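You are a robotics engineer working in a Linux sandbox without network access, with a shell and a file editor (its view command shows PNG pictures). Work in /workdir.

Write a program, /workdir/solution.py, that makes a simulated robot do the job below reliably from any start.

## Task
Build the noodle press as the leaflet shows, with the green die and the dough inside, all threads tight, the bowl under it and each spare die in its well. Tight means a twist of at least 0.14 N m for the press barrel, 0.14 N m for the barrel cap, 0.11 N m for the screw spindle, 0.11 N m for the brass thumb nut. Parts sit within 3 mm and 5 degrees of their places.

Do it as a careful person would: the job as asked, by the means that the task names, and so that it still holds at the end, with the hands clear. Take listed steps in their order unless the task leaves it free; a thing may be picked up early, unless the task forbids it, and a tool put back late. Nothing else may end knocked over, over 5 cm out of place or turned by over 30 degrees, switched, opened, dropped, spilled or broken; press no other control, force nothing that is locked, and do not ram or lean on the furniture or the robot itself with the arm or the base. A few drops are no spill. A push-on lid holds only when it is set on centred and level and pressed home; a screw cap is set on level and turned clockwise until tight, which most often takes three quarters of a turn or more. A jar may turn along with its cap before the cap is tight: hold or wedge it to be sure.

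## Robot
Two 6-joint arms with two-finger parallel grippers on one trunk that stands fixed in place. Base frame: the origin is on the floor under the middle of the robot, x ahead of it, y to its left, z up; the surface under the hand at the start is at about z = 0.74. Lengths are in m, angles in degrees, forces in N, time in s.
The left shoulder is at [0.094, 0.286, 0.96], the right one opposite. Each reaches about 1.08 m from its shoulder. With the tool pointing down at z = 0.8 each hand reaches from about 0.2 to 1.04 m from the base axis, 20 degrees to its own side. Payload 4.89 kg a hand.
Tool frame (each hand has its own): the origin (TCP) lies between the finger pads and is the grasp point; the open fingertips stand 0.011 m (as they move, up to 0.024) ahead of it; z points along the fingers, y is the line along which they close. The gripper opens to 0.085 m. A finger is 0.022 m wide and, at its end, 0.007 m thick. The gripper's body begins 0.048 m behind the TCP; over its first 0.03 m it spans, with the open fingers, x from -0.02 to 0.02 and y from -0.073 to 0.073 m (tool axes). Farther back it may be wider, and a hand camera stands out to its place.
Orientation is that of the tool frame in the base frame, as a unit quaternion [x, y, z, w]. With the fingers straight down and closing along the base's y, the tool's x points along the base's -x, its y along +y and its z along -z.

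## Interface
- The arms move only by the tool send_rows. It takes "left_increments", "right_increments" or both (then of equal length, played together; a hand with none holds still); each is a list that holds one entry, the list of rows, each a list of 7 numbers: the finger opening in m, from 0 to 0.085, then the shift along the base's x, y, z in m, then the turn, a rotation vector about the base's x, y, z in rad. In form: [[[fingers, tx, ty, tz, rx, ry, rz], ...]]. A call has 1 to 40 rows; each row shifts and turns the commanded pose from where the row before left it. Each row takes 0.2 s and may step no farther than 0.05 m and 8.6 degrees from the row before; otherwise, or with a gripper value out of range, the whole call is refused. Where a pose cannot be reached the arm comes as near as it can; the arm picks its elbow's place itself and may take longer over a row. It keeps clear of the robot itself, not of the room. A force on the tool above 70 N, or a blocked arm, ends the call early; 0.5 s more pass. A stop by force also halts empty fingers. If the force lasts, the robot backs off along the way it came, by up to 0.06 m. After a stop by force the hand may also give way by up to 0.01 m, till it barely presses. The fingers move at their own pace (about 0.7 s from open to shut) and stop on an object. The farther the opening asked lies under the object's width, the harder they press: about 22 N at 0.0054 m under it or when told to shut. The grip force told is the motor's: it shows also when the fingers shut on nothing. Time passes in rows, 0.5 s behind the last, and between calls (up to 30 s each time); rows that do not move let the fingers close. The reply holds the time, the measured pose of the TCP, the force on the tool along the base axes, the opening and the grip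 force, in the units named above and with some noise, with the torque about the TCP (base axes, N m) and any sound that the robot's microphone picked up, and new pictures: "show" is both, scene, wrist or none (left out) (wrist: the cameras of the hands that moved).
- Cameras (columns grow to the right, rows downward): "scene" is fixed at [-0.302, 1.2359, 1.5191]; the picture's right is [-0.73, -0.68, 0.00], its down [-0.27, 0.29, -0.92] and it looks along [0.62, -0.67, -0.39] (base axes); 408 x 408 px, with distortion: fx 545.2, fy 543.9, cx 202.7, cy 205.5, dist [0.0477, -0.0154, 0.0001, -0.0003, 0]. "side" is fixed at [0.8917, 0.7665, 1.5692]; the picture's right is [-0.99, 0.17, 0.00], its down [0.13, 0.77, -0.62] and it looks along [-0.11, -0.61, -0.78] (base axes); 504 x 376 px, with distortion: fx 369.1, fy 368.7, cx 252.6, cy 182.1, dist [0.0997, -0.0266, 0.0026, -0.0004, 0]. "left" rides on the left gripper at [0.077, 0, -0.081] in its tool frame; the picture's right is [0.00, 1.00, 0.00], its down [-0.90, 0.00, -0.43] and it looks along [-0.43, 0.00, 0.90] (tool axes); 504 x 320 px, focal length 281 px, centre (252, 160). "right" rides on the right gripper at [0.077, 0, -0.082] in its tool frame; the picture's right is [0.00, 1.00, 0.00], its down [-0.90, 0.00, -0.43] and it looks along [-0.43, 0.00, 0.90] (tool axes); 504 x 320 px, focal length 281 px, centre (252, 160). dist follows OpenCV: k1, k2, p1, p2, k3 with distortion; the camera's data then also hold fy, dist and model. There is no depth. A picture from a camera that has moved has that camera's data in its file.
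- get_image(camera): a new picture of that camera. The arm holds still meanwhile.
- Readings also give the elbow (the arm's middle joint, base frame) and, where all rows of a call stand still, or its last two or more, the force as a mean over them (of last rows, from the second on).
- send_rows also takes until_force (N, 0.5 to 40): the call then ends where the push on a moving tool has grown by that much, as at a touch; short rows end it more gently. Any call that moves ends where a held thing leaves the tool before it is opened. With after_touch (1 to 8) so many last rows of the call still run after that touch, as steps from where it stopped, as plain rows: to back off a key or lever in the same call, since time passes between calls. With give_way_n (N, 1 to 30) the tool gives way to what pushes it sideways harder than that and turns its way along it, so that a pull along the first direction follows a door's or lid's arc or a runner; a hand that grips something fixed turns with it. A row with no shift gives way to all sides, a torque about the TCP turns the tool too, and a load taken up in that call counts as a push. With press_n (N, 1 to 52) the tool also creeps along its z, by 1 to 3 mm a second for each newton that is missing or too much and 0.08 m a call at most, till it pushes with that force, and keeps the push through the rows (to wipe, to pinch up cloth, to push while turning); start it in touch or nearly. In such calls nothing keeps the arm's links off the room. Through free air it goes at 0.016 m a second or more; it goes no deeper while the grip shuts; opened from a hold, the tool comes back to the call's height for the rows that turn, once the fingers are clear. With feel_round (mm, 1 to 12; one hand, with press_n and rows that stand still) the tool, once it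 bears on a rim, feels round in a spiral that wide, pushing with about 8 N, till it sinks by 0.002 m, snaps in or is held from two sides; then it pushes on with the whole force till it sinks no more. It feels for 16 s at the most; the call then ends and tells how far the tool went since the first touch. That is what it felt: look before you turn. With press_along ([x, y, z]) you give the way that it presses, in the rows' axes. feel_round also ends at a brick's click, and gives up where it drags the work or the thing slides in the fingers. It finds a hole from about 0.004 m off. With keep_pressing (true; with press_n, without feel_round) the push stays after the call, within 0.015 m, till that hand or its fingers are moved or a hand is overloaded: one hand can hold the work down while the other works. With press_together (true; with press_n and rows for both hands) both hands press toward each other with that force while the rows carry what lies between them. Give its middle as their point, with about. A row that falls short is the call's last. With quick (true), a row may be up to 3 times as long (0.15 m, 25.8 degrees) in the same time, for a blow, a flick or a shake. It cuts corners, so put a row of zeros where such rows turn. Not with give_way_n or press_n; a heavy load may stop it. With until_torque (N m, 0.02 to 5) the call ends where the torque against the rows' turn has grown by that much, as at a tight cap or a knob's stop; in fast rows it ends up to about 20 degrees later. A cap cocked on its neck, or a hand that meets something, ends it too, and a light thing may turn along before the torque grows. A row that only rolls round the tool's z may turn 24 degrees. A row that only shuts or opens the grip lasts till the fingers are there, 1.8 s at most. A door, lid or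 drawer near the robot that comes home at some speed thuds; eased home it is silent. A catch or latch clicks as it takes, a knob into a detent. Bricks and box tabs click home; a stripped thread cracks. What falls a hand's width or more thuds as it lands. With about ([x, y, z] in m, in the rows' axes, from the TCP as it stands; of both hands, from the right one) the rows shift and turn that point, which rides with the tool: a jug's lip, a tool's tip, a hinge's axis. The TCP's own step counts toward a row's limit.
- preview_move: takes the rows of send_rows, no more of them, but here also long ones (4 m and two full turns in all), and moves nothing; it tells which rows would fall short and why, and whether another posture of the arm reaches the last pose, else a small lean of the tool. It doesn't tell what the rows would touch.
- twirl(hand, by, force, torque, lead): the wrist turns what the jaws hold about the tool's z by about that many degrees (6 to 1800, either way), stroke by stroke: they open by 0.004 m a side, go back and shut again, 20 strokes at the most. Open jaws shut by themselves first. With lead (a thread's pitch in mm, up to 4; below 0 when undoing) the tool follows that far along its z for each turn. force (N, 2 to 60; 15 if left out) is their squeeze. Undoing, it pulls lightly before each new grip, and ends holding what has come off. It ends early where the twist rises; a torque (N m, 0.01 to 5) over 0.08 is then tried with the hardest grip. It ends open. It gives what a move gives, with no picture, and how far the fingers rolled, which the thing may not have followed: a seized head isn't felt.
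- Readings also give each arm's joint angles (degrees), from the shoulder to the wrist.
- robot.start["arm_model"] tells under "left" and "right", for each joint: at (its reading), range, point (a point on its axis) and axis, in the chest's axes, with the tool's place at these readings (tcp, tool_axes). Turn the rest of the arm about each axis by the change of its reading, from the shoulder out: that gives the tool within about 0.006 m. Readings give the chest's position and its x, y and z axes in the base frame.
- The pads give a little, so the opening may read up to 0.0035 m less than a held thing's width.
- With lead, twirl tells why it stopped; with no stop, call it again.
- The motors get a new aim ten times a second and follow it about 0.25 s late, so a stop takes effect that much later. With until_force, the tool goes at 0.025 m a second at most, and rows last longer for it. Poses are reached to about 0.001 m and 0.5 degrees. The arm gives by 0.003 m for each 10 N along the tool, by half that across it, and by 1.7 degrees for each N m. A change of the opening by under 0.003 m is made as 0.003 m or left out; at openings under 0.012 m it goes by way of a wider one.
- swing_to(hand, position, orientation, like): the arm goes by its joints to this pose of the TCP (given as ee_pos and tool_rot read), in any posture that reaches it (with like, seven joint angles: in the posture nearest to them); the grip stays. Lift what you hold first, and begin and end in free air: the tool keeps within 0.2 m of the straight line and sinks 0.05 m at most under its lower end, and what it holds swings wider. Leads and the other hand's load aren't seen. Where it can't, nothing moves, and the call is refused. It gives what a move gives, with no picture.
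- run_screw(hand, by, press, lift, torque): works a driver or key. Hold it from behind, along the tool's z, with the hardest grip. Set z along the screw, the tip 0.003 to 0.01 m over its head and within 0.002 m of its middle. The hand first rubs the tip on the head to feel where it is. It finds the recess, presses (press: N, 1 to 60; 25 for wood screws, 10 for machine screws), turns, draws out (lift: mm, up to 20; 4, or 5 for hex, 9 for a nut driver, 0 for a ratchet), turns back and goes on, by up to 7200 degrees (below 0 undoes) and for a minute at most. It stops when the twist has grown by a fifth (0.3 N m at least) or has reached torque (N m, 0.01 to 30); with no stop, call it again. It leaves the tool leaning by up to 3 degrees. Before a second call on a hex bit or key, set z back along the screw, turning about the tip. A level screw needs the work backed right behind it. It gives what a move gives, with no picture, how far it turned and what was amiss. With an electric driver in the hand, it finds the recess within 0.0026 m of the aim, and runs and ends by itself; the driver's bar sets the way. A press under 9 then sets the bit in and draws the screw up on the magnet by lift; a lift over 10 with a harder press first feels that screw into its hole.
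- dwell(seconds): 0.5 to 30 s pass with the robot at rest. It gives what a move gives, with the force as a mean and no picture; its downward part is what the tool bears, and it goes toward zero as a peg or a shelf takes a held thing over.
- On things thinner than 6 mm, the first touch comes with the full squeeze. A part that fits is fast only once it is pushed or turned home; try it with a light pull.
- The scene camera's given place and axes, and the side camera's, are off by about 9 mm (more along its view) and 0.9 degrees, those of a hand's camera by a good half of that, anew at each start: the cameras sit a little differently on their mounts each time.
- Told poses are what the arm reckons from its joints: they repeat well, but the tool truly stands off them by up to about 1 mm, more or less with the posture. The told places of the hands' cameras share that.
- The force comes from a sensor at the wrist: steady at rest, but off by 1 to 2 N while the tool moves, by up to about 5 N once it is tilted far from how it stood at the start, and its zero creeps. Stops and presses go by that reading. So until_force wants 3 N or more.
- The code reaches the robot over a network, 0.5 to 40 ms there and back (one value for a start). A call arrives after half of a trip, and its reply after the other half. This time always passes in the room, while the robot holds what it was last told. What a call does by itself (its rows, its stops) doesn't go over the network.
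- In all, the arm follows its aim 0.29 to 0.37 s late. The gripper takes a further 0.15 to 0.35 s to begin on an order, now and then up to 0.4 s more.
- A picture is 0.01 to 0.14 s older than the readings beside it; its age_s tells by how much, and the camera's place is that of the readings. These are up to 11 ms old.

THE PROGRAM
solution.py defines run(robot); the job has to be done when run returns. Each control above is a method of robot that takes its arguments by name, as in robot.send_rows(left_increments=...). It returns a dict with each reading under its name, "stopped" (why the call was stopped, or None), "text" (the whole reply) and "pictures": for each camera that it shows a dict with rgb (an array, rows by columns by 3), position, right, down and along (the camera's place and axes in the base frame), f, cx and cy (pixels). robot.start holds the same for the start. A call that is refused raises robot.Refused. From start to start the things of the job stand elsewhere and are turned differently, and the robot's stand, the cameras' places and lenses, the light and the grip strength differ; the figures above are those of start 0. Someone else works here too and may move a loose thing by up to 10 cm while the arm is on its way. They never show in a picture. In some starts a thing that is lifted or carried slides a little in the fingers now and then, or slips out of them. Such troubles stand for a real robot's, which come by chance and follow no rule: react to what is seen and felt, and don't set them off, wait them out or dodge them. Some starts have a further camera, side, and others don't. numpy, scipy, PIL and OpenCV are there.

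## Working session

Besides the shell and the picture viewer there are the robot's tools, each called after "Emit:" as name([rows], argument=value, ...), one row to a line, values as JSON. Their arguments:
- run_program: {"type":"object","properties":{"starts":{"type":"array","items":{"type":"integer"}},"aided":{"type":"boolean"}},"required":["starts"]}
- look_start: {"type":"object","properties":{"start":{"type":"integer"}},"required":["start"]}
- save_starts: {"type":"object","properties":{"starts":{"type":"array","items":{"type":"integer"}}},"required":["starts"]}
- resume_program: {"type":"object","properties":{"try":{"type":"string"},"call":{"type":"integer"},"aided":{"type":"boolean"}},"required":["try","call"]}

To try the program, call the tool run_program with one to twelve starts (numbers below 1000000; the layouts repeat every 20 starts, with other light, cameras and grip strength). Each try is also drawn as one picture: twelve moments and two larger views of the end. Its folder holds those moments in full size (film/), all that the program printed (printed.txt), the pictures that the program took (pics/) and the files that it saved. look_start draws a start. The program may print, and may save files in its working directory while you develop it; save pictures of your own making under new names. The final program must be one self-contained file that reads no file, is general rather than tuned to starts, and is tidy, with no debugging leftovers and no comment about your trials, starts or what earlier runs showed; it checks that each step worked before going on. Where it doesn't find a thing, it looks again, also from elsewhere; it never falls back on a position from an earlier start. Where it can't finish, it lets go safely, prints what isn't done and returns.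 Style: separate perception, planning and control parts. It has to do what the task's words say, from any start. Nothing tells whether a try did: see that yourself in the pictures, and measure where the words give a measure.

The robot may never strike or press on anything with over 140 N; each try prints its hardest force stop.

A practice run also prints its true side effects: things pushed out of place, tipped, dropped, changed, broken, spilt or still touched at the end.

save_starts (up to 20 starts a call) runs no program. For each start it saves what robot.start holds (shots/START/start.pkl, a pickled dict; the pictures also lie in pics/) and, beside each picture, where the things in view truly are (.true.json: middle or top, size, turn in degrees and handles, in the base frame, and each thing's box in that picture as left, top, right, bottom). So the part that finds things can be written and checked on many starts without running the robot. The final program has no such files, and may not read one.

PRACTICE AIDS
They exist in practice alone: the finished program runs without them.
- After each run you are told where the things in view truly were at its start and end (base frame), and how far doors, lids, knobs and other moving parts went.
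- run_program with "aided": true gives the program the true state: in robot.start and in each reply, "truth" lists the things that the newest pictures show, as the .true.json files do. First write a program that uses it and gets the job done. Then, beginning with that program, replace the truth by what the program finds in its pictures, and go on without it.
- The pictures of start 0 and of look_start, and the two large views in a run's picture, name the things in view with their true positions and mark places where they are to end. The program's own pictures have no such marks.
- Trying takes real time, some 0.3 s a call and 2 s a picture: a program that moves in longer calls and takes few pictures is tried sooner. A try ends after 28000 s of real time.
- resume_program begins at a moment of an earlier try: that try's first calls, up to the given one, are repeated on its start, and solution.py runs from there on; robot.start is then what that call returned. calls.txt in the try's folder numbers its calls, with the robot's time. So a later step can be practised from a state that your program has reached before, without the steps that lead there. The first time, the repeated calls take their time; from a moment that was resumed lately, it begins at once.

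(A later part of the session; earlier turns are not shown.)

```bash
cd /workdir && wc -l src/*.py dev/*.py tools/*.py && cat src/00_header.py src/10_geometry.py src/20_shapes.py
```

```text
   13 src/00_header.py
   93 src/10_geometry.py
  163 src/20_shapes.py
  125 src/25_catalogue.py
  133 src/30_view.py
  202 src/35_fit.py
  124 src/40_search.py
   58 src/50_kinematics.py
   40 src/70_arm.py
   26 dev/collect.py
   14 dev/e1.py
   16 dev/e2.py
   22 dev/e3.py
    6 dev/e4.py
   21 dev/e5.py
   25 dev/e6.py
   10 dev/e7.py
   17 dev/e8.py
   48 dev/exp.py
   81 tools/bundle.py
   17 tools/bundle0.py
    8 tools/classes.py
   21 tools/colours.py
   15 tools/data.py
   24 tools/guess.py
   18 tools/lf.py
    3 tools/lib.py
   14 tools/mont.py
   24 tools/percept.py
    8 tools/table.py
   31 tools/xlib.py
 1420 total
"""Builds the noodle press in the order of its leaflet.

The file has five parts: models (geometry, shapes, the catalogue of things), perception, planning, control,
and the job, which strings them together and checks every step.
"""
import itertools
from dataclasses import dataclass
from functools import cached_property

import cv2
import numpy as np
from scipy.spatial.transform import Rotation

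# ----------------------------------------------------------------------------
# Geometry: poses are 4 x 4 matrices, lengths are metres
# ----------------------------------------------------------------------------
MM = 0.001
UP = np.array([0.0, 0.0, 1.0])
TOOL_DOWN = np.diag([-1.0, 1.0, -1.0])


def unit(v):
    v = np.asarray(v, float)
    return v / np.maximum(np.linalg.norm(v, axis=-1, keepdims=True), 1e-12)


def turn(axis, degrees):
    """The rotation about an axis, given as 'x', 'y', 'z' or as a vector."""
    if isinstance(axis, str):
        axis = np.eye(3)['xyz'.index(axis)]
    return Rotation.from_rotvec(unit(axis) * np.radians(degrees)).as_matrix()


def pose(position=(0, 0, 0), rotation=None):
    result = np.eye(4)
    result[:3, 3] = position
    if rotation is not None:
        result[:3, :3] = rotation
    return result


def twist(step):
    """The pose for a shift and a rotation vector."""
    return pose(step[:3], Rotation.from_rotvec(step[3:]).as_matrix())


def inverse(a):
    return pose(-a[:3, :3].T @ a[:3, 3], a[:3, :3].T)


def apply(a, points):
    return np.asarray(points) @ a[:3, :3].T + a[:3, 3]


def shifted(a, shift):
    return pose(a[:3, 3] + shift, a[:3, :3])


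def raised(a, height):
    return shifted(a, height * UP)


def rotation_between(a, b):
    """The rotation vector, in base axes, that turns pose a into pose b."""
    return Rotation.from_matrix(b[:3, :3] @ a[:3, :3].T).as_rotvec()


def angle_between(u, v):
    return np.degrees(np.arccos(np.clip(unit(u) @ unit(v), -1, 1)))


def bearing(v):
    return np.degrees(np.arctan2(v[1], v[0]))


def heading(degrees):
    return turn('z', degrees)[:, 0]


def wrap(degrees, period=360.0):
    return (degrees + period / 2) % period - period / 2


def level_distance(a, b):
    return float(np.linalg.norm(a[:2, 3] - b[:2, 3]))


def lattice(*ranges):
    return np.stack(np.meshgrid(*ranges, indexing='ij'), axis=-1).reshape(-1, len(ranges))


def steps(reach, step):
    """Evenly spaced values from -reach to reach, with zero among them."""
    count = int(np.ceil(reach / step - 1e-6))
    return np.linspace(-reach, reach, 2 * count + 1)


def turned_about(a, point, rotation):
    return pose(point + rotation @ (a[:3, 3] - point), rotation @ a[:3, :3])


def tool_axes(yaw, lean=0.0):
    """Fingers down, the camera looking toward the bearing yaw, the fingertips leaning that way by lean."""
    return turn('z', yaw) @ turn('y', -lean) @ TOOL_DOWN


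# ----------------------------------------------------------------------------
# Shapes: solids and their visible edges, given in millimetres
# ----------------------------------------------------------------------------
def ray_span(starts, end, low, high):
    """The fractions of the way from each start to end at which a ray enters and leaves a box."""
    way = np.where(np.abs(end - starts) < 1e-9, 1e-9, end - starts)
    near, far = (low - starts) / way, (high - starts) / way
    enter = np.maximum(np.minimum(near, far).max(axis=1), 1.5 * MM / np.linalg.norm(way, axis=1))
    return enter, np.minimum(np.maximum(near, far).min(axis=1), 1.0)


class Turned:
    """A solid of revolution about an upright axis; its profile is a polygon of (radius, height)."""
    CELL = 0.25 * MM
    BORDER = 80

    def __init__(self, profile, at=(0, 0)):
        self.profile = np.array(profile, float) * MM
        self.at = np.array([*at, 0.0]) * MM
        radius, top = self.profile.max(axis=0)
        self.low = self.at + [-radius, -radius, self.profile[:, 1].min()]
        self.high = self.at + [radius, radius, top]
        cells = np.round(self.profile / self.CELL).astype(np.int32) + [0, self.BORDER]
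        section = np.zeros(cells.max(0)[::-1] + self.BORDER, np.uint8)
        cv2.fillPoly(section, [cells], 1)
        outside, inside = (cv2.distanceTransform(mask, cv2.DIST_L2, 5) for mask in (1 - section, section))
        self.field = (outside - inside) * self.CELL

    def distance(self, points):
        points = points - self.at
        column = np.hypot(points[..., 0], points[..., 1]) / self.CELL
        row = points[..., 2] / self.CELL + self.BORDER
        near_column = np.minimum(np.round(column), self.field.shape[1] - 1).astype(int)
        near_row = np.clip(np.round(row), 0, self.field.shape[0] - 1).astype(int)
        beyond = np.maximum(np.hypot(column - near_column, row - near_row) - 1, 0)
        return self.field[near_row, near_column] + beyond * self.CELL

    def hides(self, points, eye):
        enter, leave = ray_span(points, eye, self.low, self.high)
        hidden = enter < leave
        if hidden.any():
            fractions = np.linspace(enter[hidden], leave[hidden], 40)[..., None]
            hidden[hidden] = (self.distance(points[hidden] + fractions * (eye - points[hidden])) < 0).any(axis=0)
        return hidden

    def hulls(self):
        """Point sets whose convex hulls together cover the solid's outline."""
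        circle = np.array([heading(a) for a in range(0, 360, 15)])
        rings = [self.at + radius * circle + height * UP for radius, height in self.profile]
        pairs = zip(rings, rings[1:], self.profile[:, 1], self.profile[1:, 1])
        return [np.vstack([lower, upper]) for lower, upper, z0, z1 in pairs if z1 > z0]


class Block:
    """A box between two corners, in a frame that may be turned."""

    def __init__(self, low, high, rotation=None):
        self.low, self.high = np.array(low, float) * MM, np.array(high, float) * MM
        self.rotation = np.eye(3) if rotation is None else rotation

    def distance(self, points):
        beyond = np.abs(points @ self.rotation - (self.low + self.high) / 2) - (self.high - self.low) / 2
        return np.linalg.norm(np.maximum(beyond, 0), axis=-1) + np.minimum(beyond.max(axis=-1), 0)

    def hides(self, points, eye):
        enter, leave = ray_span(points @ self.rotation, eye @ self.rotation, self.low, self.high)
        return enter < leave

    def hulls(self):
        return [np.array(list(itertools.product(*zip(self.low, self.high)))) @ self.rotation.T]


class Circle:
    """A level circular edge."""

    def __init__(self, radius, height, weight=1.0, at=(0, 0)):
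        self.weight = weight
        angles = np.linspace(0, 2 * np.pi, int(np.clip(radius * 3.5, 28, 110)), endpoint=False)
        outward = np.c_[np.cos(angles), np.sin(angles), np.zeros_like(angles)]
        self.points = (outward * radius + [*at, height]) * MM
        self.tangents = np.cross(UP, outward)

    def sample(self, eye):
        return self.points, self.tangents


class Line:
    """A straight edge."""

    def __init__(self, start, end, weight=1.0):
        self.weight = weight
        start, end = np.array(start, float), np.array(end, float)
        count = int(np.clip(np.linalg.norm(end - start) / 1.8, 5, 36))
        self.points = (start + np.outer((np.arange(count) + 0.7) / (count + 0.4), end - start)) * MM
        self.tangents = np.tile(unit(end - start), (count, 1))

    def sample(self, eye):
        return self.points, self.tangents


class Flank:
    """The two outlines of a cylinder or cone about z, between two (radius, height) pairs."""

    def __init__(self, lower, upper, weight=1.0):
        self.weight = weight
        self.lower, self.upper = np.array(lower, float) * MM, np.array(upper, float) * MM
        count = int(np.clip((upper[1] - lower[1]) / 1.6, 4, 30))
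        self.stations = self.lower + np.outer((np.arange(count) + 0.5) / count, self.upper - self.lower)

    def sample(self, eye):
        slope = (self.upper[0] - self.lower[0]) / (self.upper[1] - self.lower[1])
        cosine = (self.lower[0] + slope * (eye[2] - self.lower[1])) / max(np.hypot(eye[0], eye[1]), 1e-6)
        if abs(cosine) > 0.9:
            return np.zeros((0, 3)), np.zeros((0, 3))
        points, tangents = [], []
        for side in (-1, 1):
            outward = heading(bearing(eye) + side * np.degrees(np.arccos(cosine)))
            points.append(np.outer(self.stations[:, 0], outward) + np.outer(self.stations[:, 1], UP))
            tangents.append(np.tile(unit(slope * outward + UP), (len(self.stations), 1)))
        return np.vstack(points), np.vstack(tangents)


def rectangle(low, high, height, weight=1.0, corner=0.0):
    """The four edges of a level rectangle, without its rounded corners."""
    (x0, y0), (x1, y1) = low, high
    return ([Line((x0 + corner, y, height), (x1 - corner, y, height), weight) for y in (y0, y1)]
            + [Line((x, y0 + corner, height), (x, y1 - corner, height), weight) for x in (x0, x1)])


class Shape:
    """Solids, which take up room and hide what lies behind them, and the edges that show in a picture."""

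    def __init__(self, solids, edges=()):
        self.solids, self.edges = solids, edges
        self.hulls = [hull for solid in solids for hull in solid.hulls()]
        self.corners = np.vstack(self.hulls)
        self.middle = (self.corners.min(0) + self.corners.max(0)) / 2
        self.radius = np.linalg.norm(self.corners - self.middle, axis=1).max()

    @cached_property
    def filling(self):
        """A lattice of points inside the solids."""
        low, high = self.corners.min(0), self.corners.max(0)
        spacing = max(1.5 * MM, self.radius / 28)
        points = lattice(*(np.arange(a + 0.5 * MM, b, spacing) for a, b in zip(low, high)))
        return points[self.distance(points) < 0]

    def distance(self, points):
        return np.min([solid.distance(points) for solid in self.solids], axis=0)

    def hides(self, points, eye):
        return np.any([solid.hides(points, eye) for solid in self.solids], axis=0)

    def visible_edges(self, eye):
        """Points, tangents and weights of the edges as seen from eye, all in the shape's frame."""
        samples = [edge.sample(eye) for edge in self.edges]
        points, tangents = (np.vstack(column) for column in zip(*samples))
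        weights = np.concatenate([np.full(len(s[0]), edge.weight) for s, edge in zip(samples, self.edges)])
        seen = ~self.hides(points + 0.4 * MM * UP, eye)
        seen[~seen] = ~self.hides(points[~seen] + 0.7 * MM * unit(points[~seen] * [1, 1, 0]), eye)
        return points[seen], tangents[seen], weights[seen]
```

```bash
cd /workdir && cat src/25_catalogue.py src/30_view.py
```

```text
# ----------------------------------------------------------------------------
# The catalogue: the things on the table, each in a frame with its foot at z = 0
# ----------------------------------------------------------------------------
@dataclass(eq=False)
class Thing:
    name: str
    shape: Shape
    colours: tuple
    period: float = 0.0     # the turn about z that brings it onto itself; 0 for a round thing
    width: float = 0.0      # between the fingers
    tips: float = 0.0       # height of the fingertips' ends when it is held from above
    lying: tuple = ()       # tilt of its axis and height of its origin when it lies on its side
    mark: Shape = None      # the part that shows its colours, where that is not the whole

    def __post_init__(self):
        self.mark = self.mark or self.shape

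    @property
    def height(self):
        return self.shape.corners[:, 2].max()

    def middle(self, place):
        return apply(place, self.shape.middle)


def die(name, colour):
    shape = Shape([Turned([(0, 0), (21, 0), (21, 11), (20, 12), (0, 12)])],
                  [Circle(20.6, 11.4), Circle(20.7, 0.6, 0.4), Flank((21, 1), (21, 11))])
    return Thing(name, shape, (colour,), width=42 * MM, tips=5 * MM, lying=(90, 21 * MM))


def spoke_edges(angle):
    return [Line(turn('z', angle) @ [15, side, 9.5], turn('z', angle) @ [35, side, 9.5], 0.6) for side in (-3.6, 3.6)]


COLLAR_AT = (-35, 0)
WELLS_AT = {'orange die': (98, 0), 'blue die': (98, 60), 'white die': (98, -60)}

STAND = Thing('stand', Shape(
    [Block((-135, -95, 0), (135, 95, 20)), Block((-115, -30, 80), (45, 30, 86)),
     Block((-115, -30, 20), (-109, 30, 80)), Block((39, -30, 20), (45, 30, 80)),
     Turned([(18, 86), (24.3, 86), (24.3, 100), (21.5, 100), (21.5, 97), (18, 97)], COLLAR_AT),
     Block((-77.5, 36, 20), (-70.5, 43, 34)), Block((0.5, 36, 20), (7.5, 43, 34))],
    [*rectangle((-135, -95), (135, 95), 20, corner=12), *rectangle((-115, -30), (45, 30), 86),
     Circle(24.3, 100, at=COLLAR_AT), Circle(18, 97, 0.5, COLLAR_AT),
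     *(Circle(22, 20, 0.7, at) for at in WELLS_AT.values())]), ('brown', 'red', 'orange'), period=360)
LEAFLET = Thing('leaflet', Shape(
    [Block((-210, 0, 0), (210, 3, 297), turn('x', -27)), Block((-210, 0, 0), (210, 193, 3)),
     Block((-210, 186, -42), (210, 189, 230), turn('x', 12.4))],
    [Line((-205, 0, 1), (0, 0, 1)), Line((0, 0, 1), (205, 0, 1)), Line((-205, 135, 265), (205, 135, 265)),
     *(Line((x, 2, 4), (x, 133, 261)) for x in (-210, 210))]), ('pale',), period=360,
    mark=Shape([Block((-210, 0, 0), (210, 40, 3))]))
HOLDER = Thing('spindle holder', Shape(
    [Block((-35, -35, 0), (35, 35, 30))],
    [*rectangle((-35, -35), (35, 35), 30, 0.5, corner=6), Circle(6.8, 30, 2.0)]), ('dark',), period=90,
    mark=Shape([Turned([(0, 28), (6.5, 28), (6.5, 30), (0, 30)])]))
SAUCER = Thing('saucer', Shape([Turned([(0, 0), (37.5, 0), (37.5, 6), (0, 6)])], [Circle(37.5, 4)]), ('mint',))

GREEN_DIE, ORANGE_DIE = die('green die', 'green'), die('orange die', 'orange')
BLUE_DIE, WHITE_DIE = die('blue die', 'blue'), die('white die', 'pale')
BOWL = Thing('bowl', Shape(
    [Turned([(0, 0), (47.6, 0), (55.5, 43), (54, 44), (52.6, 43), (45.5, 3), (0, 3)])],
    [Circle(55.5, 42.4), Circle(52.7, 43), Circle(47.6, 0.6, 0.3), Flank((48.5, 3), (54.5, 39), 0.5)]),
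    ('pale',), width=3 * MM, tips=24 * MM)
BARREL = Thing('barrel', Shape(
    [Turned([(26, 0), (29.8, 0), (29.8, 24), (21.8, 24), (21.8, 92), (18.7, 92), (18.7, 20), (26, 20)])],
    [Circle(29.2, 0), Circle(29.3, 24), Circle(26.2, 0, 0.5), Circle(18.6, 91.6), Circle(21.7, 91.7),
     Flank((29.8, 1), (29.8, 23)), Flank((21.8, 26), (21.8, 90), 1.5)]),
    ('pale',), width=44 * MM, tips=62 * MM, lying=(96.8, 32.4 * MM))
DOUGH = Thing('dough', Shape(
    [Turned([(0, 0), (14, 0), (17.2, 4), (17.2, 38), (14, 42), (0, 42)])],
    [Circle(16.2, 40.3), Circle(16.2, 1.7, 0.4), Flank((17.2, 5), (17.2, 37), 2.0)]),
    ('pale',), width=34.5 * MM, tips=27 * MM, lying=(90, 17.2 * MM))
PISTON = Thing('piston', Shape(
    [Turned([(0, 0), (18.4, 0), (18.4, 12), (7, 12), (7, 28), (0, 28)])],
    [Circle(18.3, 11.7), Circle(6.6, 27.7), Circle(18.3, 0.4, 0.4), Flank((18.3, 1), (18.3, 11)),
     Flank((7, 13), (7, 27))]), ('brass',), width=14 * MM, tips=17 * MM)
CAP = Thing('cap', Shape(
    [Turned([(24, 0), (28.8, 0), (28.8, 18), (12.1, 18), (12.1, 28), (7.8, 28), (6, 26), (6, 14), (24, 14)])],
    [Circle(28.4, 17.9), Circle(12.1, 27.9), Circle(6, 26.5), Circle(28.5, 0.3, 0.3),
     Flank((28.7, 1), (28.7, 17)), Flank((12.1, 19), (12.1, 27), 0.5)]), ('pale',), width=57.5 * MM, tips=4 * MM)
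SPINDLE = Thing('spindle', Shape(
    [Turned([(0, 0), (5.4, 0), (5.4, 52), (13.8, 52), (13.8, 64), (6.5, 64), (6.5, 76), (3.8, 76), (3.8, 92),
             (0, 92)])],
    [Circle(13.2, 52.2), Circle(13.2, 64), Circle(4.5, 0.3), Circle(2.5, 91.6, 0.5), Flank((5.2, 3), (5.2, 50)),
     Flank((13.6, 53), (13.6, 63), 2.0), Flank((3.8, 78), (3.8, 89))]),
    ('pale',), width=27.5 * MM, tips=52 * MM, lying=(82, 5.5 * MM))
WHEEL = Thing('wheel', Shape(
    [Turned([(36.5, 0), (45, 0), (45, 9), (43, 12), (38.5, 12), (36.5, 9)]),
     Turned([(0, 0), (13.2, 0), (13.2, 12), (0, 12)]),
     Block((-37, -3.5, 2), (37, 3.5, 9.5)), Block((-3.5, -37, 2), (3.5, 37, 9.5))],
    [Circle(45, 8.5, 0.6), Circle(13.2, 11.8), *rectangle((-5.8, -5.8), (5.8, 5.8), 11.8, 2.0),
     *(edge for angle in range(0, 360, 90) for edge in spoke_edges(angle))]),
    ('red',), period=90, width=32 * MM, tips=2 * MM)
NUT = Thing('thumb nut', Shape(
    [Turned([(0, 0), (8.2, 0), (8.2, 6), (12.9, 6), (12.9, 17), (12, 18), (0, 18)])],
    [Circle(12.3, 17.5), Circle(12.7, 6, 0.6), Circle(8.2, 0, 0.3), Flank((12.8, 7), (12.8, 17))]),
    ('brass',), width=25.5 * MM, tips=7 * MM)

SPARE_DIES = (ORANGE_DIE, BLUE_DIE, WHITE_DIE)
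LOOSE_THINGS = (BOWL, WHEEL, SAUCER, BARREL, CAP, GREEN_DIE, *SPARE_DIES, DOUGH, SPINDLE, PISTON, NUT, HOLDER)

FULLY_OPEN = 0.085
CAMERA_AT = np.array([0.077, 0.0, -0.081])
CAMERA_ALONG = unit([-0.43, 0.0, 0.90])


def fingertip_reach(opening):
    """How far the fingertips stand ahead of the TCP: the fingers swing on links as they close."""
    return float(np.sqrt(0.057 ** 2 - (opening / 2 - 0.0053) ** 2) - 0.0325)


def finger_hulls(opening):
    """Convex pieces of both fingers and their links in the tool frame, as corner points."""
    half, tip = opening / 2 / MM, fingertip_reach(opening) / MM
    knuckle = (62 + half * 0.2, -64 - half * 0.5)
    pieces = [(11, [(half, tip), (half + 7, tip), (half + 7, tip - 38), (half, tip - 38)]),
              (8, [(half + 7, tip - 2), (half + 13, tip - 9), (half + 14, tip - 38), (half + 7, tip - 38)]),
              (19, [(half + 2, tip - 39), (half + 28, tip - 42), (half + 28, tip - 54), (half + 2, tip - 52)]),
              (19, [(half + 2, tip - 45), (half + 14, tip - 45), (20, -84), (6, -84)]),
              (14, [(half + 18, tip - 50), (half + 30, tip - 45), knuckle, (knuckle[0] - 12, knuckle[1] - 8)])]
    return [np.array([(x, side * y, z) for x in (-depth, depth) for y, z in outline]) * MM
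            for side in (-1, 1) for depth, outline in pieces]


# ----------------------------------------------------------------------------
# Perception: pictures of the hands' cameras
# ----------------------------------------------------------------------------
# Hues are (log red/green, log green/blue), counted from the hue of the table top.
HUES = {'wood': [(0.0, 0.0), (0.03, 0.08), (-0.03, -0.08), (0.07, 0.02)],
        'pale': [(-0.17, -0.32), (-0.11, -0.22), (-0.22, -0.45)],
        'brass': [(0.02, 0.28), (0.08, 0.5), (0.17, 0.7), (-0.08, 0.3)],
        'orange': [(0.35, 0.2), (0.45, 0.45), (0.6, 0.7)],
        'brown': [(0.2, -0.1), (0.25, 0.1), (0.14, -0.2)],
        'red': [(0.5, -0.25), (0.75, -0.25), (1.0, -0.2)],
        'green': [(-0.75, 0.1), (-0.5, 0.05)],
        'mint': [(-0.55, -0.15), (-0.42, -0.2)],
        'blue': [(-0.75, -0.92), (-0.5, -0.8)]}


def paint(mask, polygon):
    hull = cv2.convexHull(np.round(np.clip(polygon, -3000, 3000) * 4).astype(np.int32))
    cv2.fillConvexPoly(mask, hull, 1, shift=2)


def grown(mask, pixels):
    return cv2.dilate(mask, cv2.getStructuringElement(cv2.MORPH_ELLIPSE, (2 * pixels + 1,) * 2))


class Camera:
    """A hand's camera: how it really sits on its mount, and the hue in which it shows the table."""

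    def __init__(self):
        self.mount = np.eye(4)
        self.calibrated = False
        self.wood = np.zeros(2)

    def learn_wood(self, views):
        hues = np.vstack([view.hues[::4, ::4][view.image[::4, ::4, 1] > 60] for view in views])
        self.wood = np.median(hues[(hues[:, 0] > 0.04) & (hues[:, 0] < 0.4) & (hues[:, 1] > 0.18)], axis=0)


class View:
    """One picture, with the place of the camera that took it."""
    DIRECTIONS = 8

    def __init__(self, picture, camera, tool, opening):
        axes = np.column_stack([picture['right'], picture['down'], picture['along']])
        self.told = pose(picture['position'], Rotation.from_matrix(axes).as_matrix())
        self.focal, self.centre = picture['f'], np.array([picture['cx'], picture['cy']]) - 0.5
        self.image = cv2.GaussianBlur(picture['rgb'].astype(np.float32), (0, 0), 0.6)
        self.size = np.array(self.image.shape[1::-1])
        self.camera, self.tool, self.opening = camera, tool, opening
        self.finger_masks = {}

    @property
    def pose(self):
        return self.told @ self.camera.mount

    @property
    def eye(self):
        return self.pose[:3, 3]

    def pixels(self, local):
        return local[..., :2] / np.maximum(local[..., 2:], 0.01) * self.focal + self.centre

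    def project(self, points):
        return self.pixels(apply(inverse(self.pose), points))

    def normals(self, points, tangents):
        along = unit(self.project(points + 0.1 * MM * tangents) - self.project(points))
        return along[:, ::-1] * [-1, 1]

    def silhouette(self, hulls, place):
        mask = np.zeros(self.image.shape[:2], np.uint8)
        for hull in hulls:
            local = apply(inverse(self.pose) @ place, hull)
            if (local[:, 2] > 0.01).sum() > 2:
                paint(mask, self.pixels(local))
        return mask

    @property
    def free(self):
        """The pixels that neither the fingers nor the picture's border spoil."""
        margin = 3 if self.camera.calibrated else 16
        if margin not in self.finger_masks:
            mask = 1 - grown(self.silhouette(finger_hulls(self.opening), self.tool), margin)
            mask[:2], mask[-2:], mask[:, :2], mask[:, -2:] = 0, 0, 0, 0
            self.finger_masks[margin] = mask
        return self.finger_masks[margin]

    def cells(self, pixels):
        column, row = np.moveaxis(np.clip(np.round(pixels), 0, self.size - 1).astype(int), -1, 0)
        return row, column

    def shows(self, points):
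        return self.free[self.cells(self.project(points))] > 0

    @cached_property
    def steepness(self):
        """For every pixel, the cosine of the angle between its ray and straight down."""
        rays = (lattice(*map(np.arange, self.size[::-1]))[:, ::-1] - self.centre) / self.focal
        downward = unit(np.c_[rays, np.ones(len(rays))]) @ self.told[:3, :3].T @ -UP
        return downward.reshape(self.size[::-1]).astype(np.float32)

    @cached_property
    def hues(self):
        logs = np.log(self.image + 6)
        return logs[..., :2] - logs[..., 1:]

    @cached_property
    def shares(self):
        """For each colour, how well every pixel fits it, from 0 to 255."""
        hues = self.hues - self.camera.wood.astype(np.float32)
        misfits = np.array([np.min([np.hypot(hues[..., 0] - u, 0.8 * (hues[..., 1] - v)) for u, v in samples], axis=0)
                            for samples in HUES.values()])
        odds = np.exp((misfits.min(axis=0) - misfits) / 0.025)
        shares = dict(zip(HUES, (255 * odds / odds.sum(axis=0)).astype(np.uint8)))
        brightness = self.image.sum(axis=2)
        darkness = 1 - brightness / (cv2.medianBlur((brightness / 3).astype(np.uint8), 31) * 3.0 + 1)
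        shares['dark'] = (255 * np.clip((darkness - 0.35) / 0.2, 0, 1)).astype(np.uint8)
        return shares

    def share(self, colours):
        return sum(self.shares[colour] for colour in colours).astype(np.float32) / 255

    @cached_property
    def edge_maps(self):
        """For each direction of an edge's normal, how clearly such an edge passes by every pixel."""
        dx, dy = (cv2.Sobel(self.image, cv2.CV_32F, *order, ksize=3) / 8 for order in ((1, 0), (0, 1)))
        angles = np.arange(self.DIRECTIONS) * np.pi / self.DIRECTIONS
        slopes = np.array([np.linalg.norm(dx * np.float32(np.cos(a)) + dy * np.float32(np.sin(a)), axis=2)
                           for a in angles])
        across = np.maximum(slopes - 1.2 * np.roll(slopes, self.DIRECTIONS // 2, axis=0), 0)
        return np.array([cv2.GaussianBlur(255 * layer / (layer + 8), (0, 0), 0.8) * self.free
                         for layer in across]).astype(np.uint8)
```

```bash
cd /workdir && cat src/35_fit.py src/40_search.py
```

```text
# ----------------------------------------------------------------------------
# Perception: fitting a thing's edges to pictures
# ----------------------------------------------------------------------------
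class Scene:
    """Where the things are known to be. Mounted parts ride with the stand."""

    def __init__(self, table):
        self.table = table
        self.top = None
        self.places = {}
        self.mounted = []

    def put(self, thing, place):
        if thing is STAND and self.mounted:
            shift = place @ inverse(self.places[STAND])
            self.places.update({part: shift @ self.places[part] for part in self.mounted})
        self.places[thing] = place

    def on_stand(self, at, height):
        return self.places[STAND] @ pose(np.array([*at, height]) * MM)

    def group(self, thing):
        """The shapes that move as one with a thing, each with its pose in the thing's frame."""
        riders = self.mounted if thing is STAND else []
        return [(thing.shape, np.eye(4))] + [(part.shape, inverse(self.places[STAND]) @ self.places[part])
                                             for part in riders]

    def others(self, thing):
        own = [thing] + (self.mounted if thing is STAND else [])
        return [(other.shape, place) for other, place in self.places.items() if other not in own]


@dataclass
class Leeway:
    """How far a thing may be from where it is expected: a shift along two axes and a turn about the third."""
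    shift: float
    turn: float = 0.0
    axes: np.ndarray = None
    lift: float = 0.1 * MM
    tilt: float = 0.01

    def __post_init__(self):
        self.axes = np.eye(3) if self.axes is None else self.axes

    def stiffness(self):
        spread = [self.shift, self.shift, self.lift, *np.radians([self.tilt, self.tilt, self.turn + 0.01])]
        frame = np.kron(np.eye(2), self.axes)
        return frame @ np.diag(1 / np.square(spread)) @ frame.T


@dataclass
class Sighting:
    place: np.ndarray
    support: float      # the share of the edges in view that the pictures confirm
    seen: float         # the share of the edges that is in view, in the best picture


class Outline:
    """The edges that one view would show of a thing that is at about this place."""

    def __init__(self, view, thing, place, scene):
        self.view, self.hub = view, thing.shape.middle
        group = scene.group(thing)
        screens = [(shape, place @ relative) for shape, relative in group] + scene.others(thing)
        columns, whole = [], 0.0
        for shape, relative in group:
            points, tangents, weights = shape.visible_edges(apply(inverse(place @ relative), view.eye))
            whole += weights.sum()
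            points, tangents = apply(relative, points), tangents @ relative[:3, :3].T
            world = apply(place, points)
            seen = view.shows(world)
            for screen, at in screens:
                if screen is not shape and seen.any() and self.in_line(screen, at, thing, place):
                    seen[seen] = ~screen.hides(apply(inverse(at), world[seen]), apply(inverse(at), view.eye))
            columns.append((points[seen], tangents[seen], weights[seen]))
        self.points, self.tangents, self.weights = (np.concatenate(column) for column in zip(*columns))
        self.seen = self.weights.sum() / max(whole, 1e-6)

    def in_line(self, screen, at, thing, place):
        first, second = apply(at, screen.middle) - self.view.eye, thing.middle(place) - self.view.eye
        widths = [screen.radius / np.linalg.norm(first), thing.shape.radius / np.linalg.norm(second)]
        return np.radians(angle_between(first, second)) < np.arcsin(np.minimum(widths, 1)).sum()

    def votes(self, place, shifts):
        """How well the picture's edges agree with the outline, for each shift of the place."""
        view, every = self.view, len(self.points) // 160 + 1
        points = apply(place, self.points[::every])
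        normals = view.normals(points, self.tangents[::every] @ place[:3, :3].T)
        layers = np.round(np.arctan2(normals[:, 1], normals[:, 0]) / np.pi * view.DIRECTIONS).astype(np.int32)
        local = apply(inverse(view.pose), points).astype(np.float32)
        moves = (shifts @ view.pose[:3, :3]).astype(np.float32)
        scale = view.focal / np.maximum(local[:, 2] + moves[:, 2:], 0.01)
        columns, rows = (np.clip((local[:, k] + moves[:, k, None]) * scale + float(view.centre[k] + 0.5),
                                 0, int(view.size[k] - 1)).astype(np.int32) for k in (0, 1))
        return view.edge_maps[layers % view.DIRECTIONS, rows, columns] @ (every * self.weights[::every])

    def match(self, place, reach):
        """Finds the picture's edge beside every point, at most reach pixels away."""
        points = apply(place, self.points)
        pixels = self.view.project(points)
        self.normals = self.view.normals(points, self.tangents @ place[:3, :3].T)
        offsets = steps(reach + 0.5, 0.25)
        probes = (pixels[:, None] + offsets[:, None] * self.normals[:, None]).astype(np.float32)
        profiles = cv2.remap(self.view.image, probes[..., 0], probes[..., 1], cv2.INTER_CUBIC,
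                             borderMode=cv2.BORDER_REPLICATE)
        slopes, offsets = np.linalg.norm(profiles[:, 4:] - profiles[:, :-4], axis=2), offsets[2:-2]
        best = (slopes * np.exp(-0.5 * (offsets / reach) ** 2)).argmax(axis=1)
        strength = slopes[np.arange(len(best)), best] * (best > 0) * (best < len(offsets) - 1)
        self.found = pixels + offsets[best, None] * self.normals
        self.clarity = strength ** 2 / (strength ** 2 + 8 ** 2)

    def equations(self, place, tolerance):
        """The matches' misses and weights, and how the misses follow a twist of the thing and of the camera."""
        view, world = self.view, apply(place, self.points)
        local = apply(inverse(view.pose), world)
        misses = np.sum(self.normals * (self.found - view.pixels(local)), axis=1)
        weights = self.weights * self.clarity / (1 + (misses / tolerance) ** 2)
        inward = -np.sum(self.normals * local[:, :2], axis=1) / local[:, 2]
        by_local = np.c_[self.normals, inward] * view.focal / local[:, 2:]
        by_world = by_local @ view.pose[:3, :3].T
        by_thing = np.c_[by_world, np.cross(world - apply(place, self.hub), by_world)]
        return misses, weights, by_thing, -np.c_[by_local, np.cross(local, by_local)]


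def nudged(thing, place, step):
    return shifted(turned_about(place, thing.middle(place), twist(step)[:3, :3]), step[:3])


def outlines_of(views, thing, place, scene):
    outlines = [Outline(view, thing, place, scene) for view in views]
    return [outline for outline in outlines if len(outline.points) >= 8]


def support_of(outlines, place):
    for outline in outlines:
        outline.match(place, 2.0)
    confirmed = sum(outline.equations(place, 1.0)[1].sum() for outline in outlines)
    return confirmed / max(sum(outline.weights.sum() for outline in outlines), 1e-6)


def align(views, thing, guess, scene, leeway):
    """The place within the leeway at which the outline gathers the most votes."""
    pixel = min(np.linalg.norm(thing.middle(guess) - view.eye) / view.focal for view in views)
    reach = steps(leeway.shift, max(1.5 * pixel, leeway.shift / 14))
    shifts = lattice(reach, reach) @ leeway.axes[:, :2].T
    outlines, best, most = outlines_of(views, thing, guess, scene), guess, 0.0
    for angle in steps(leeway.turn, np.degrees(2.5 * pixel / thing.shape.radius)) if outlines else ():
        place = turned_about(guess, thing.middle(guess), turn(leeway.axes[:, 2], angle))
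        votes = sum(outline.votes(place, shifts) for outline in outlines)
        if votes.max() > most:
            best, most = shifted(place, shifts[votes.argmax()]), votes.max()
    return best


def locate(views, thing, guess, scene, leeway):
    """Fits a thing near the guess: first by votes, then by least squares on the matched edges."""
    place = align(views, thing, guess, scene, leeway)
    stiffness, total = leeway.stiffness(), np.zeros(6)
    for reaches in ((3.0, 2.5), (2.0, 1.5, 1.5)):
        outlines = outlines_of(views, thing, place, scene)
        if not outlines:
            return Sighting(place, 0.0, 0.0)
        for reach in reaches:
            normal, pull = stiffness.copy(), -stiffness @ total
            for outline in outlines:
                outline.match(place, reach)
                misses, weights, by_thing, _ = outline.equations(place, 0.4 * reach)
                normal += by_thing.T @ (weights[:, None] * by_thing) / EDGE_REDUNDANCY
                pull += by_thing.T @ (weights * misses) / EDGE_REDUNDANCY
            step = np.linalg.solve(normal, pull)
            place, total = nudged(thing, place, step), total + step
    return Sighting(place, support_of(outlines, place), max(outline.seen for outline in outlines))


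EDGE_REDUNDANCY = 4.0


def calibrate(camera, views, scene):
    """Finds the camera's mount and the stand's place from views all round the stand. Returns the worst support."""
    place = scene.places[STAND]
    outlines = []
    for view in views:
        own = locate([view], STAND, place, scene, Leeway(0.022, 3.0, lift=0.006, tilt=1.0)).place
        for outline in outlines_of([view], STAND, own, scene):
            outline.match(own, 2.0)
            outlines.append(outline)
    stiffness = np.diag(1 / np.square([0.05, 0.05, 1e-5, 1e-5, 1e-5, 0.1, 0.005, 0.005, 0.005, 0.01, 0.01, 0.01]))
    total = np.zeros(12)
    for tolerance in (30, 10, 4, 2, 1.2, 1.0, 0.8, 0.6, 0.6):
        normal, pull = stiffness.copy(), -stiffness @ total
        for outline in outlines:
            if tolerance < 2:
                outline.match(place, 2.5 * tolerance)
            misses, weights, by_thing, by_mount = outline.equations(place, tolerance)
            slopes = np.c_[by_thing, by_mount]
            normal += slopes.T @ (weights[:, None] * slopes) / EDGE_REDUNDANCY
            pull += slopes.T @ (weights * misses) / EDGE_REDUNDANCY
        step = np.linalg.solve(normal, pull)
        place, camera.mount, total = nudged(STAND, place, step[:6]), camera.mount @ twist(step[6:]), total + step
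    return place, [support_of([outline], place) for outline in outlines]


# ----------------------------------------------------------------------------
# Perception: searching the table for a thing
# ----------------------------------------------------------------------------
MAP_CELL = 3 * MM
MAP_CORNER = np.array([0.2, -0.75])
MAP_SIZE = (350, 500)


def resting_pose(thing, posture, yaw=0.0):
    """How a thing rests on a level surface at z = 0, its middle over the origin."""
    tilt, height = {'upright': (0, 0), 'flipped': (180, thing.height), 'lying': thing.lying}[posture]
    place = pose(height * UP, turn('z', yaw) @ turn('y', tilt))
    return shifted(place, -apply(place, thing.mark.middle) * [1, 1, 0])


def unexplained(view, thing, scene):
    """The pixels that show neither the fingers nor a known thing other than this one."""
    mask = np.zeros_like(view.free)
    for shape, place in scene.others(thing):
        mask |= view.silhouette(shape.hulls, place)
    return view.free & (1 - grown(mask, 1))


def colour_map(views, masks, colours, height):
    """How much every cell of a level plane shows the colours, as a mean over the views."""
    total, weight = np.zeros((2, *MAP_SIZE[::-1]), np.float32)
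    cells = np.array([[MAP_CELL, 0, MAP_CORNER[0]], [0, MAP_CELL, MAP_CORNER[1]], [0, 0, height], [0, 0, 1]])
    for view, mask in zip(views, masks):
        lens = np.array([[view.focal, 0, view.centre[0]], [0, view.focal, view.centre[1]], [0, 0, 1]])
        to_pixels = lens @ (inverse(view.pose) @ cells)[:3]
        trust = mask * view.steepness ** 6 * (view.steepness > 0.5)
        ahead = (np.arange(MAP_SIZE[0]) * to_pixels[2, 0] + np.arange(MAP_SIZE[1])[:, None] * to_pixels[2, 1]
                 + to_pixels[2, 2]) > 0
        for layer, source in ((total, trust * view.share(colours)), (weight, trust)):
            layer += ahead * cv2.warpPerspective(source, to_pixels, MAP_SIZE,
                                                 flags=cv2.INTER_LINEAR | cv2.WARP_INVERSE_MAP)
    return total / (weight + 0.002)


def table_top(views, height):
    """The cells of the map that lie on the table: the hull of the largest wooden area."""
    wood = (colour_map(views, [view.free for view in views], ('wood',), height) > 0.6).astype(np.uint8)
    _, labels, areas, _ = cv2.connectedComponentsWithStats(cv2.erode(wood, np.ones((5, 5), np.uint8)))
    top = np.zeros_like(wood)
    paint(top, np.argwhere(labels == 1 + areas[1:, cv2.CC_STAT_AREA].argmax())[:, ::-1])
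    return top


def footprint_kernel(points):
    """Weights that reward a colour on the points' footprint and count against it just outside."""
    reach = int(np.abs(points[:, :2]).max() / MAP_CELL) + 6
    inside = np.zeros((2 * reach + 1,) * 2, np.uint8)
    columns, rows = np.round(points[:, :2] / MAP_CELL).astype(int).T + reach
    inside[rows, columns] = 1
    inside = cv2.morphologyEx(inside, cv2.MORPH_CLOSE, np.ones((3, 3), np.uint8))
    ring = grown(inside, 4) - grown(inside, 1)
    return (inside / inside.sum() - 0.7 * ring / ring.sum()).astype(np.float32)


def candidates(views, masks, thing, posture, level, region, count):
    """The places at which the colours in the views suggest the thing, the likeliest first."""
    mark = thing.mark
    period = 360 if posture == 'lying' else thing.period
    spacing = 6 if mark.radius > 0.1 else 12
    rests = [raised(resting_pose(thing, posture, yaw), level) for yaw in np.arange(0, max(period, 1), spacing)]
    height = np.percentile(apply(rests[0], mark.filling)[:, 2], 70)
    colour = colour_map(views, masks, thing.colours, height)
    fits = np.array([cv2.filter2D(colour, -1, footprint_kernel(apply(rest, mark.filling))) for rest in rests])
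    best = fits.max(axis=0) * region
    places = []
    while len(places) < count and best.max() > 0.22:
        row, column = np.unravel_index(best.argmax(), best.shape)
        cv2.circle(best, (int(column), int(row)), int(0.5 * thing.shape.radius / MAP_CELL) + 2, 0, -1)
        places.append(shifted(rests[fits[:, row, column].argmax()],
                              [*(MAP_CORNER + MAP_CELL * np.array([column, row])), 0]))
    return places


def colour_agreement(views, masks, thing, place):
    """How well the thing's colours fill its outline at this place, less how far they spill over it."""
    inner, outer = [np.zeros(0)], [np.zeros(1)]
    for view, mask in zip(views, masks):
        share = view.share(thing.colours)
        cells = view.cells(view.project(apply(place, thing.mark.filling)))
        inner.append(share[cells][mask[cells] > 0])
        silhouette = view.silhouette(thing.shape.hulls, place)
        outer.append(share[(grown(silhouette, 6) > grown(silhouette, 2)) & (mask > 0)])
    inner, outer = np.concatenate(inner), np.concatenate(outer)
    return float(inner.mean() - 1.5 * outer.mean()) if len(inner) else 0.0


def best_views(views, masks, thing, place, count):
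    """The views that show the most of a thing from nearest by."""
    points = apply(place, thing.mark.filling[::7])
    worth = [mask[view.cells(view.project(points))].mean() ** 2 / np.linalg.norm(thing.middle(place) - view.eye) ** 2
             for view, mask in zip(views, masks)]
    chosen = [i for i in np.argsort(worth)[::-1][:count] if worth[i] > 0.2 * max(worth)]
    return [views[i] for i in chosen], [masks[i] for i in chosen]


def search(views, thing, scene, postures, log=None):
    """The place at which colours and edges speak most for the thing, with its score."""
    masks = [unexplained(view, thing, scene) for view in views]
    calibrated = all(view.camera.calibrated for view in views)
    best, top = None, 0.0
    for posture in postures:
        places = candidates(views, masks, thing, posture, scene.table, scene.top, 5)
        if posture == 'lying' or thing.period == 360:
            places += [turned_about(place, apply(place, thing.mark.middle), turn('z', 180)) for place in places[:3]]
        for guess in places:
            chosen, free = best_views(views, masks, thing, guess, 3 if calibrated else 1)
            if not chosen:
                continue
            turning = 45 if thing.period == 90 else 12 if thing.period or posture == 'lying' else 0
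            leeway = Leeway(max(0.009, 0.16 * thing.shape.radius), turning, lift=0.0005 if calibrated else 0.005)
            sighting = locate(chosen, thing, guess, scene, leeway)
            colour = colour_agreement(chosen, free, thing, sighting.place)
            score = sighting.support * max(colour, 0) * min(1.0, sighting.seen / 0.5)
            if log is not None: log.append((round(score,2),round(sighting.support,2),round(colour,2),round(sighting.seen,2),sighting.place))
            if score > top:
                best, top = sighting.place, score
    return best, top
```

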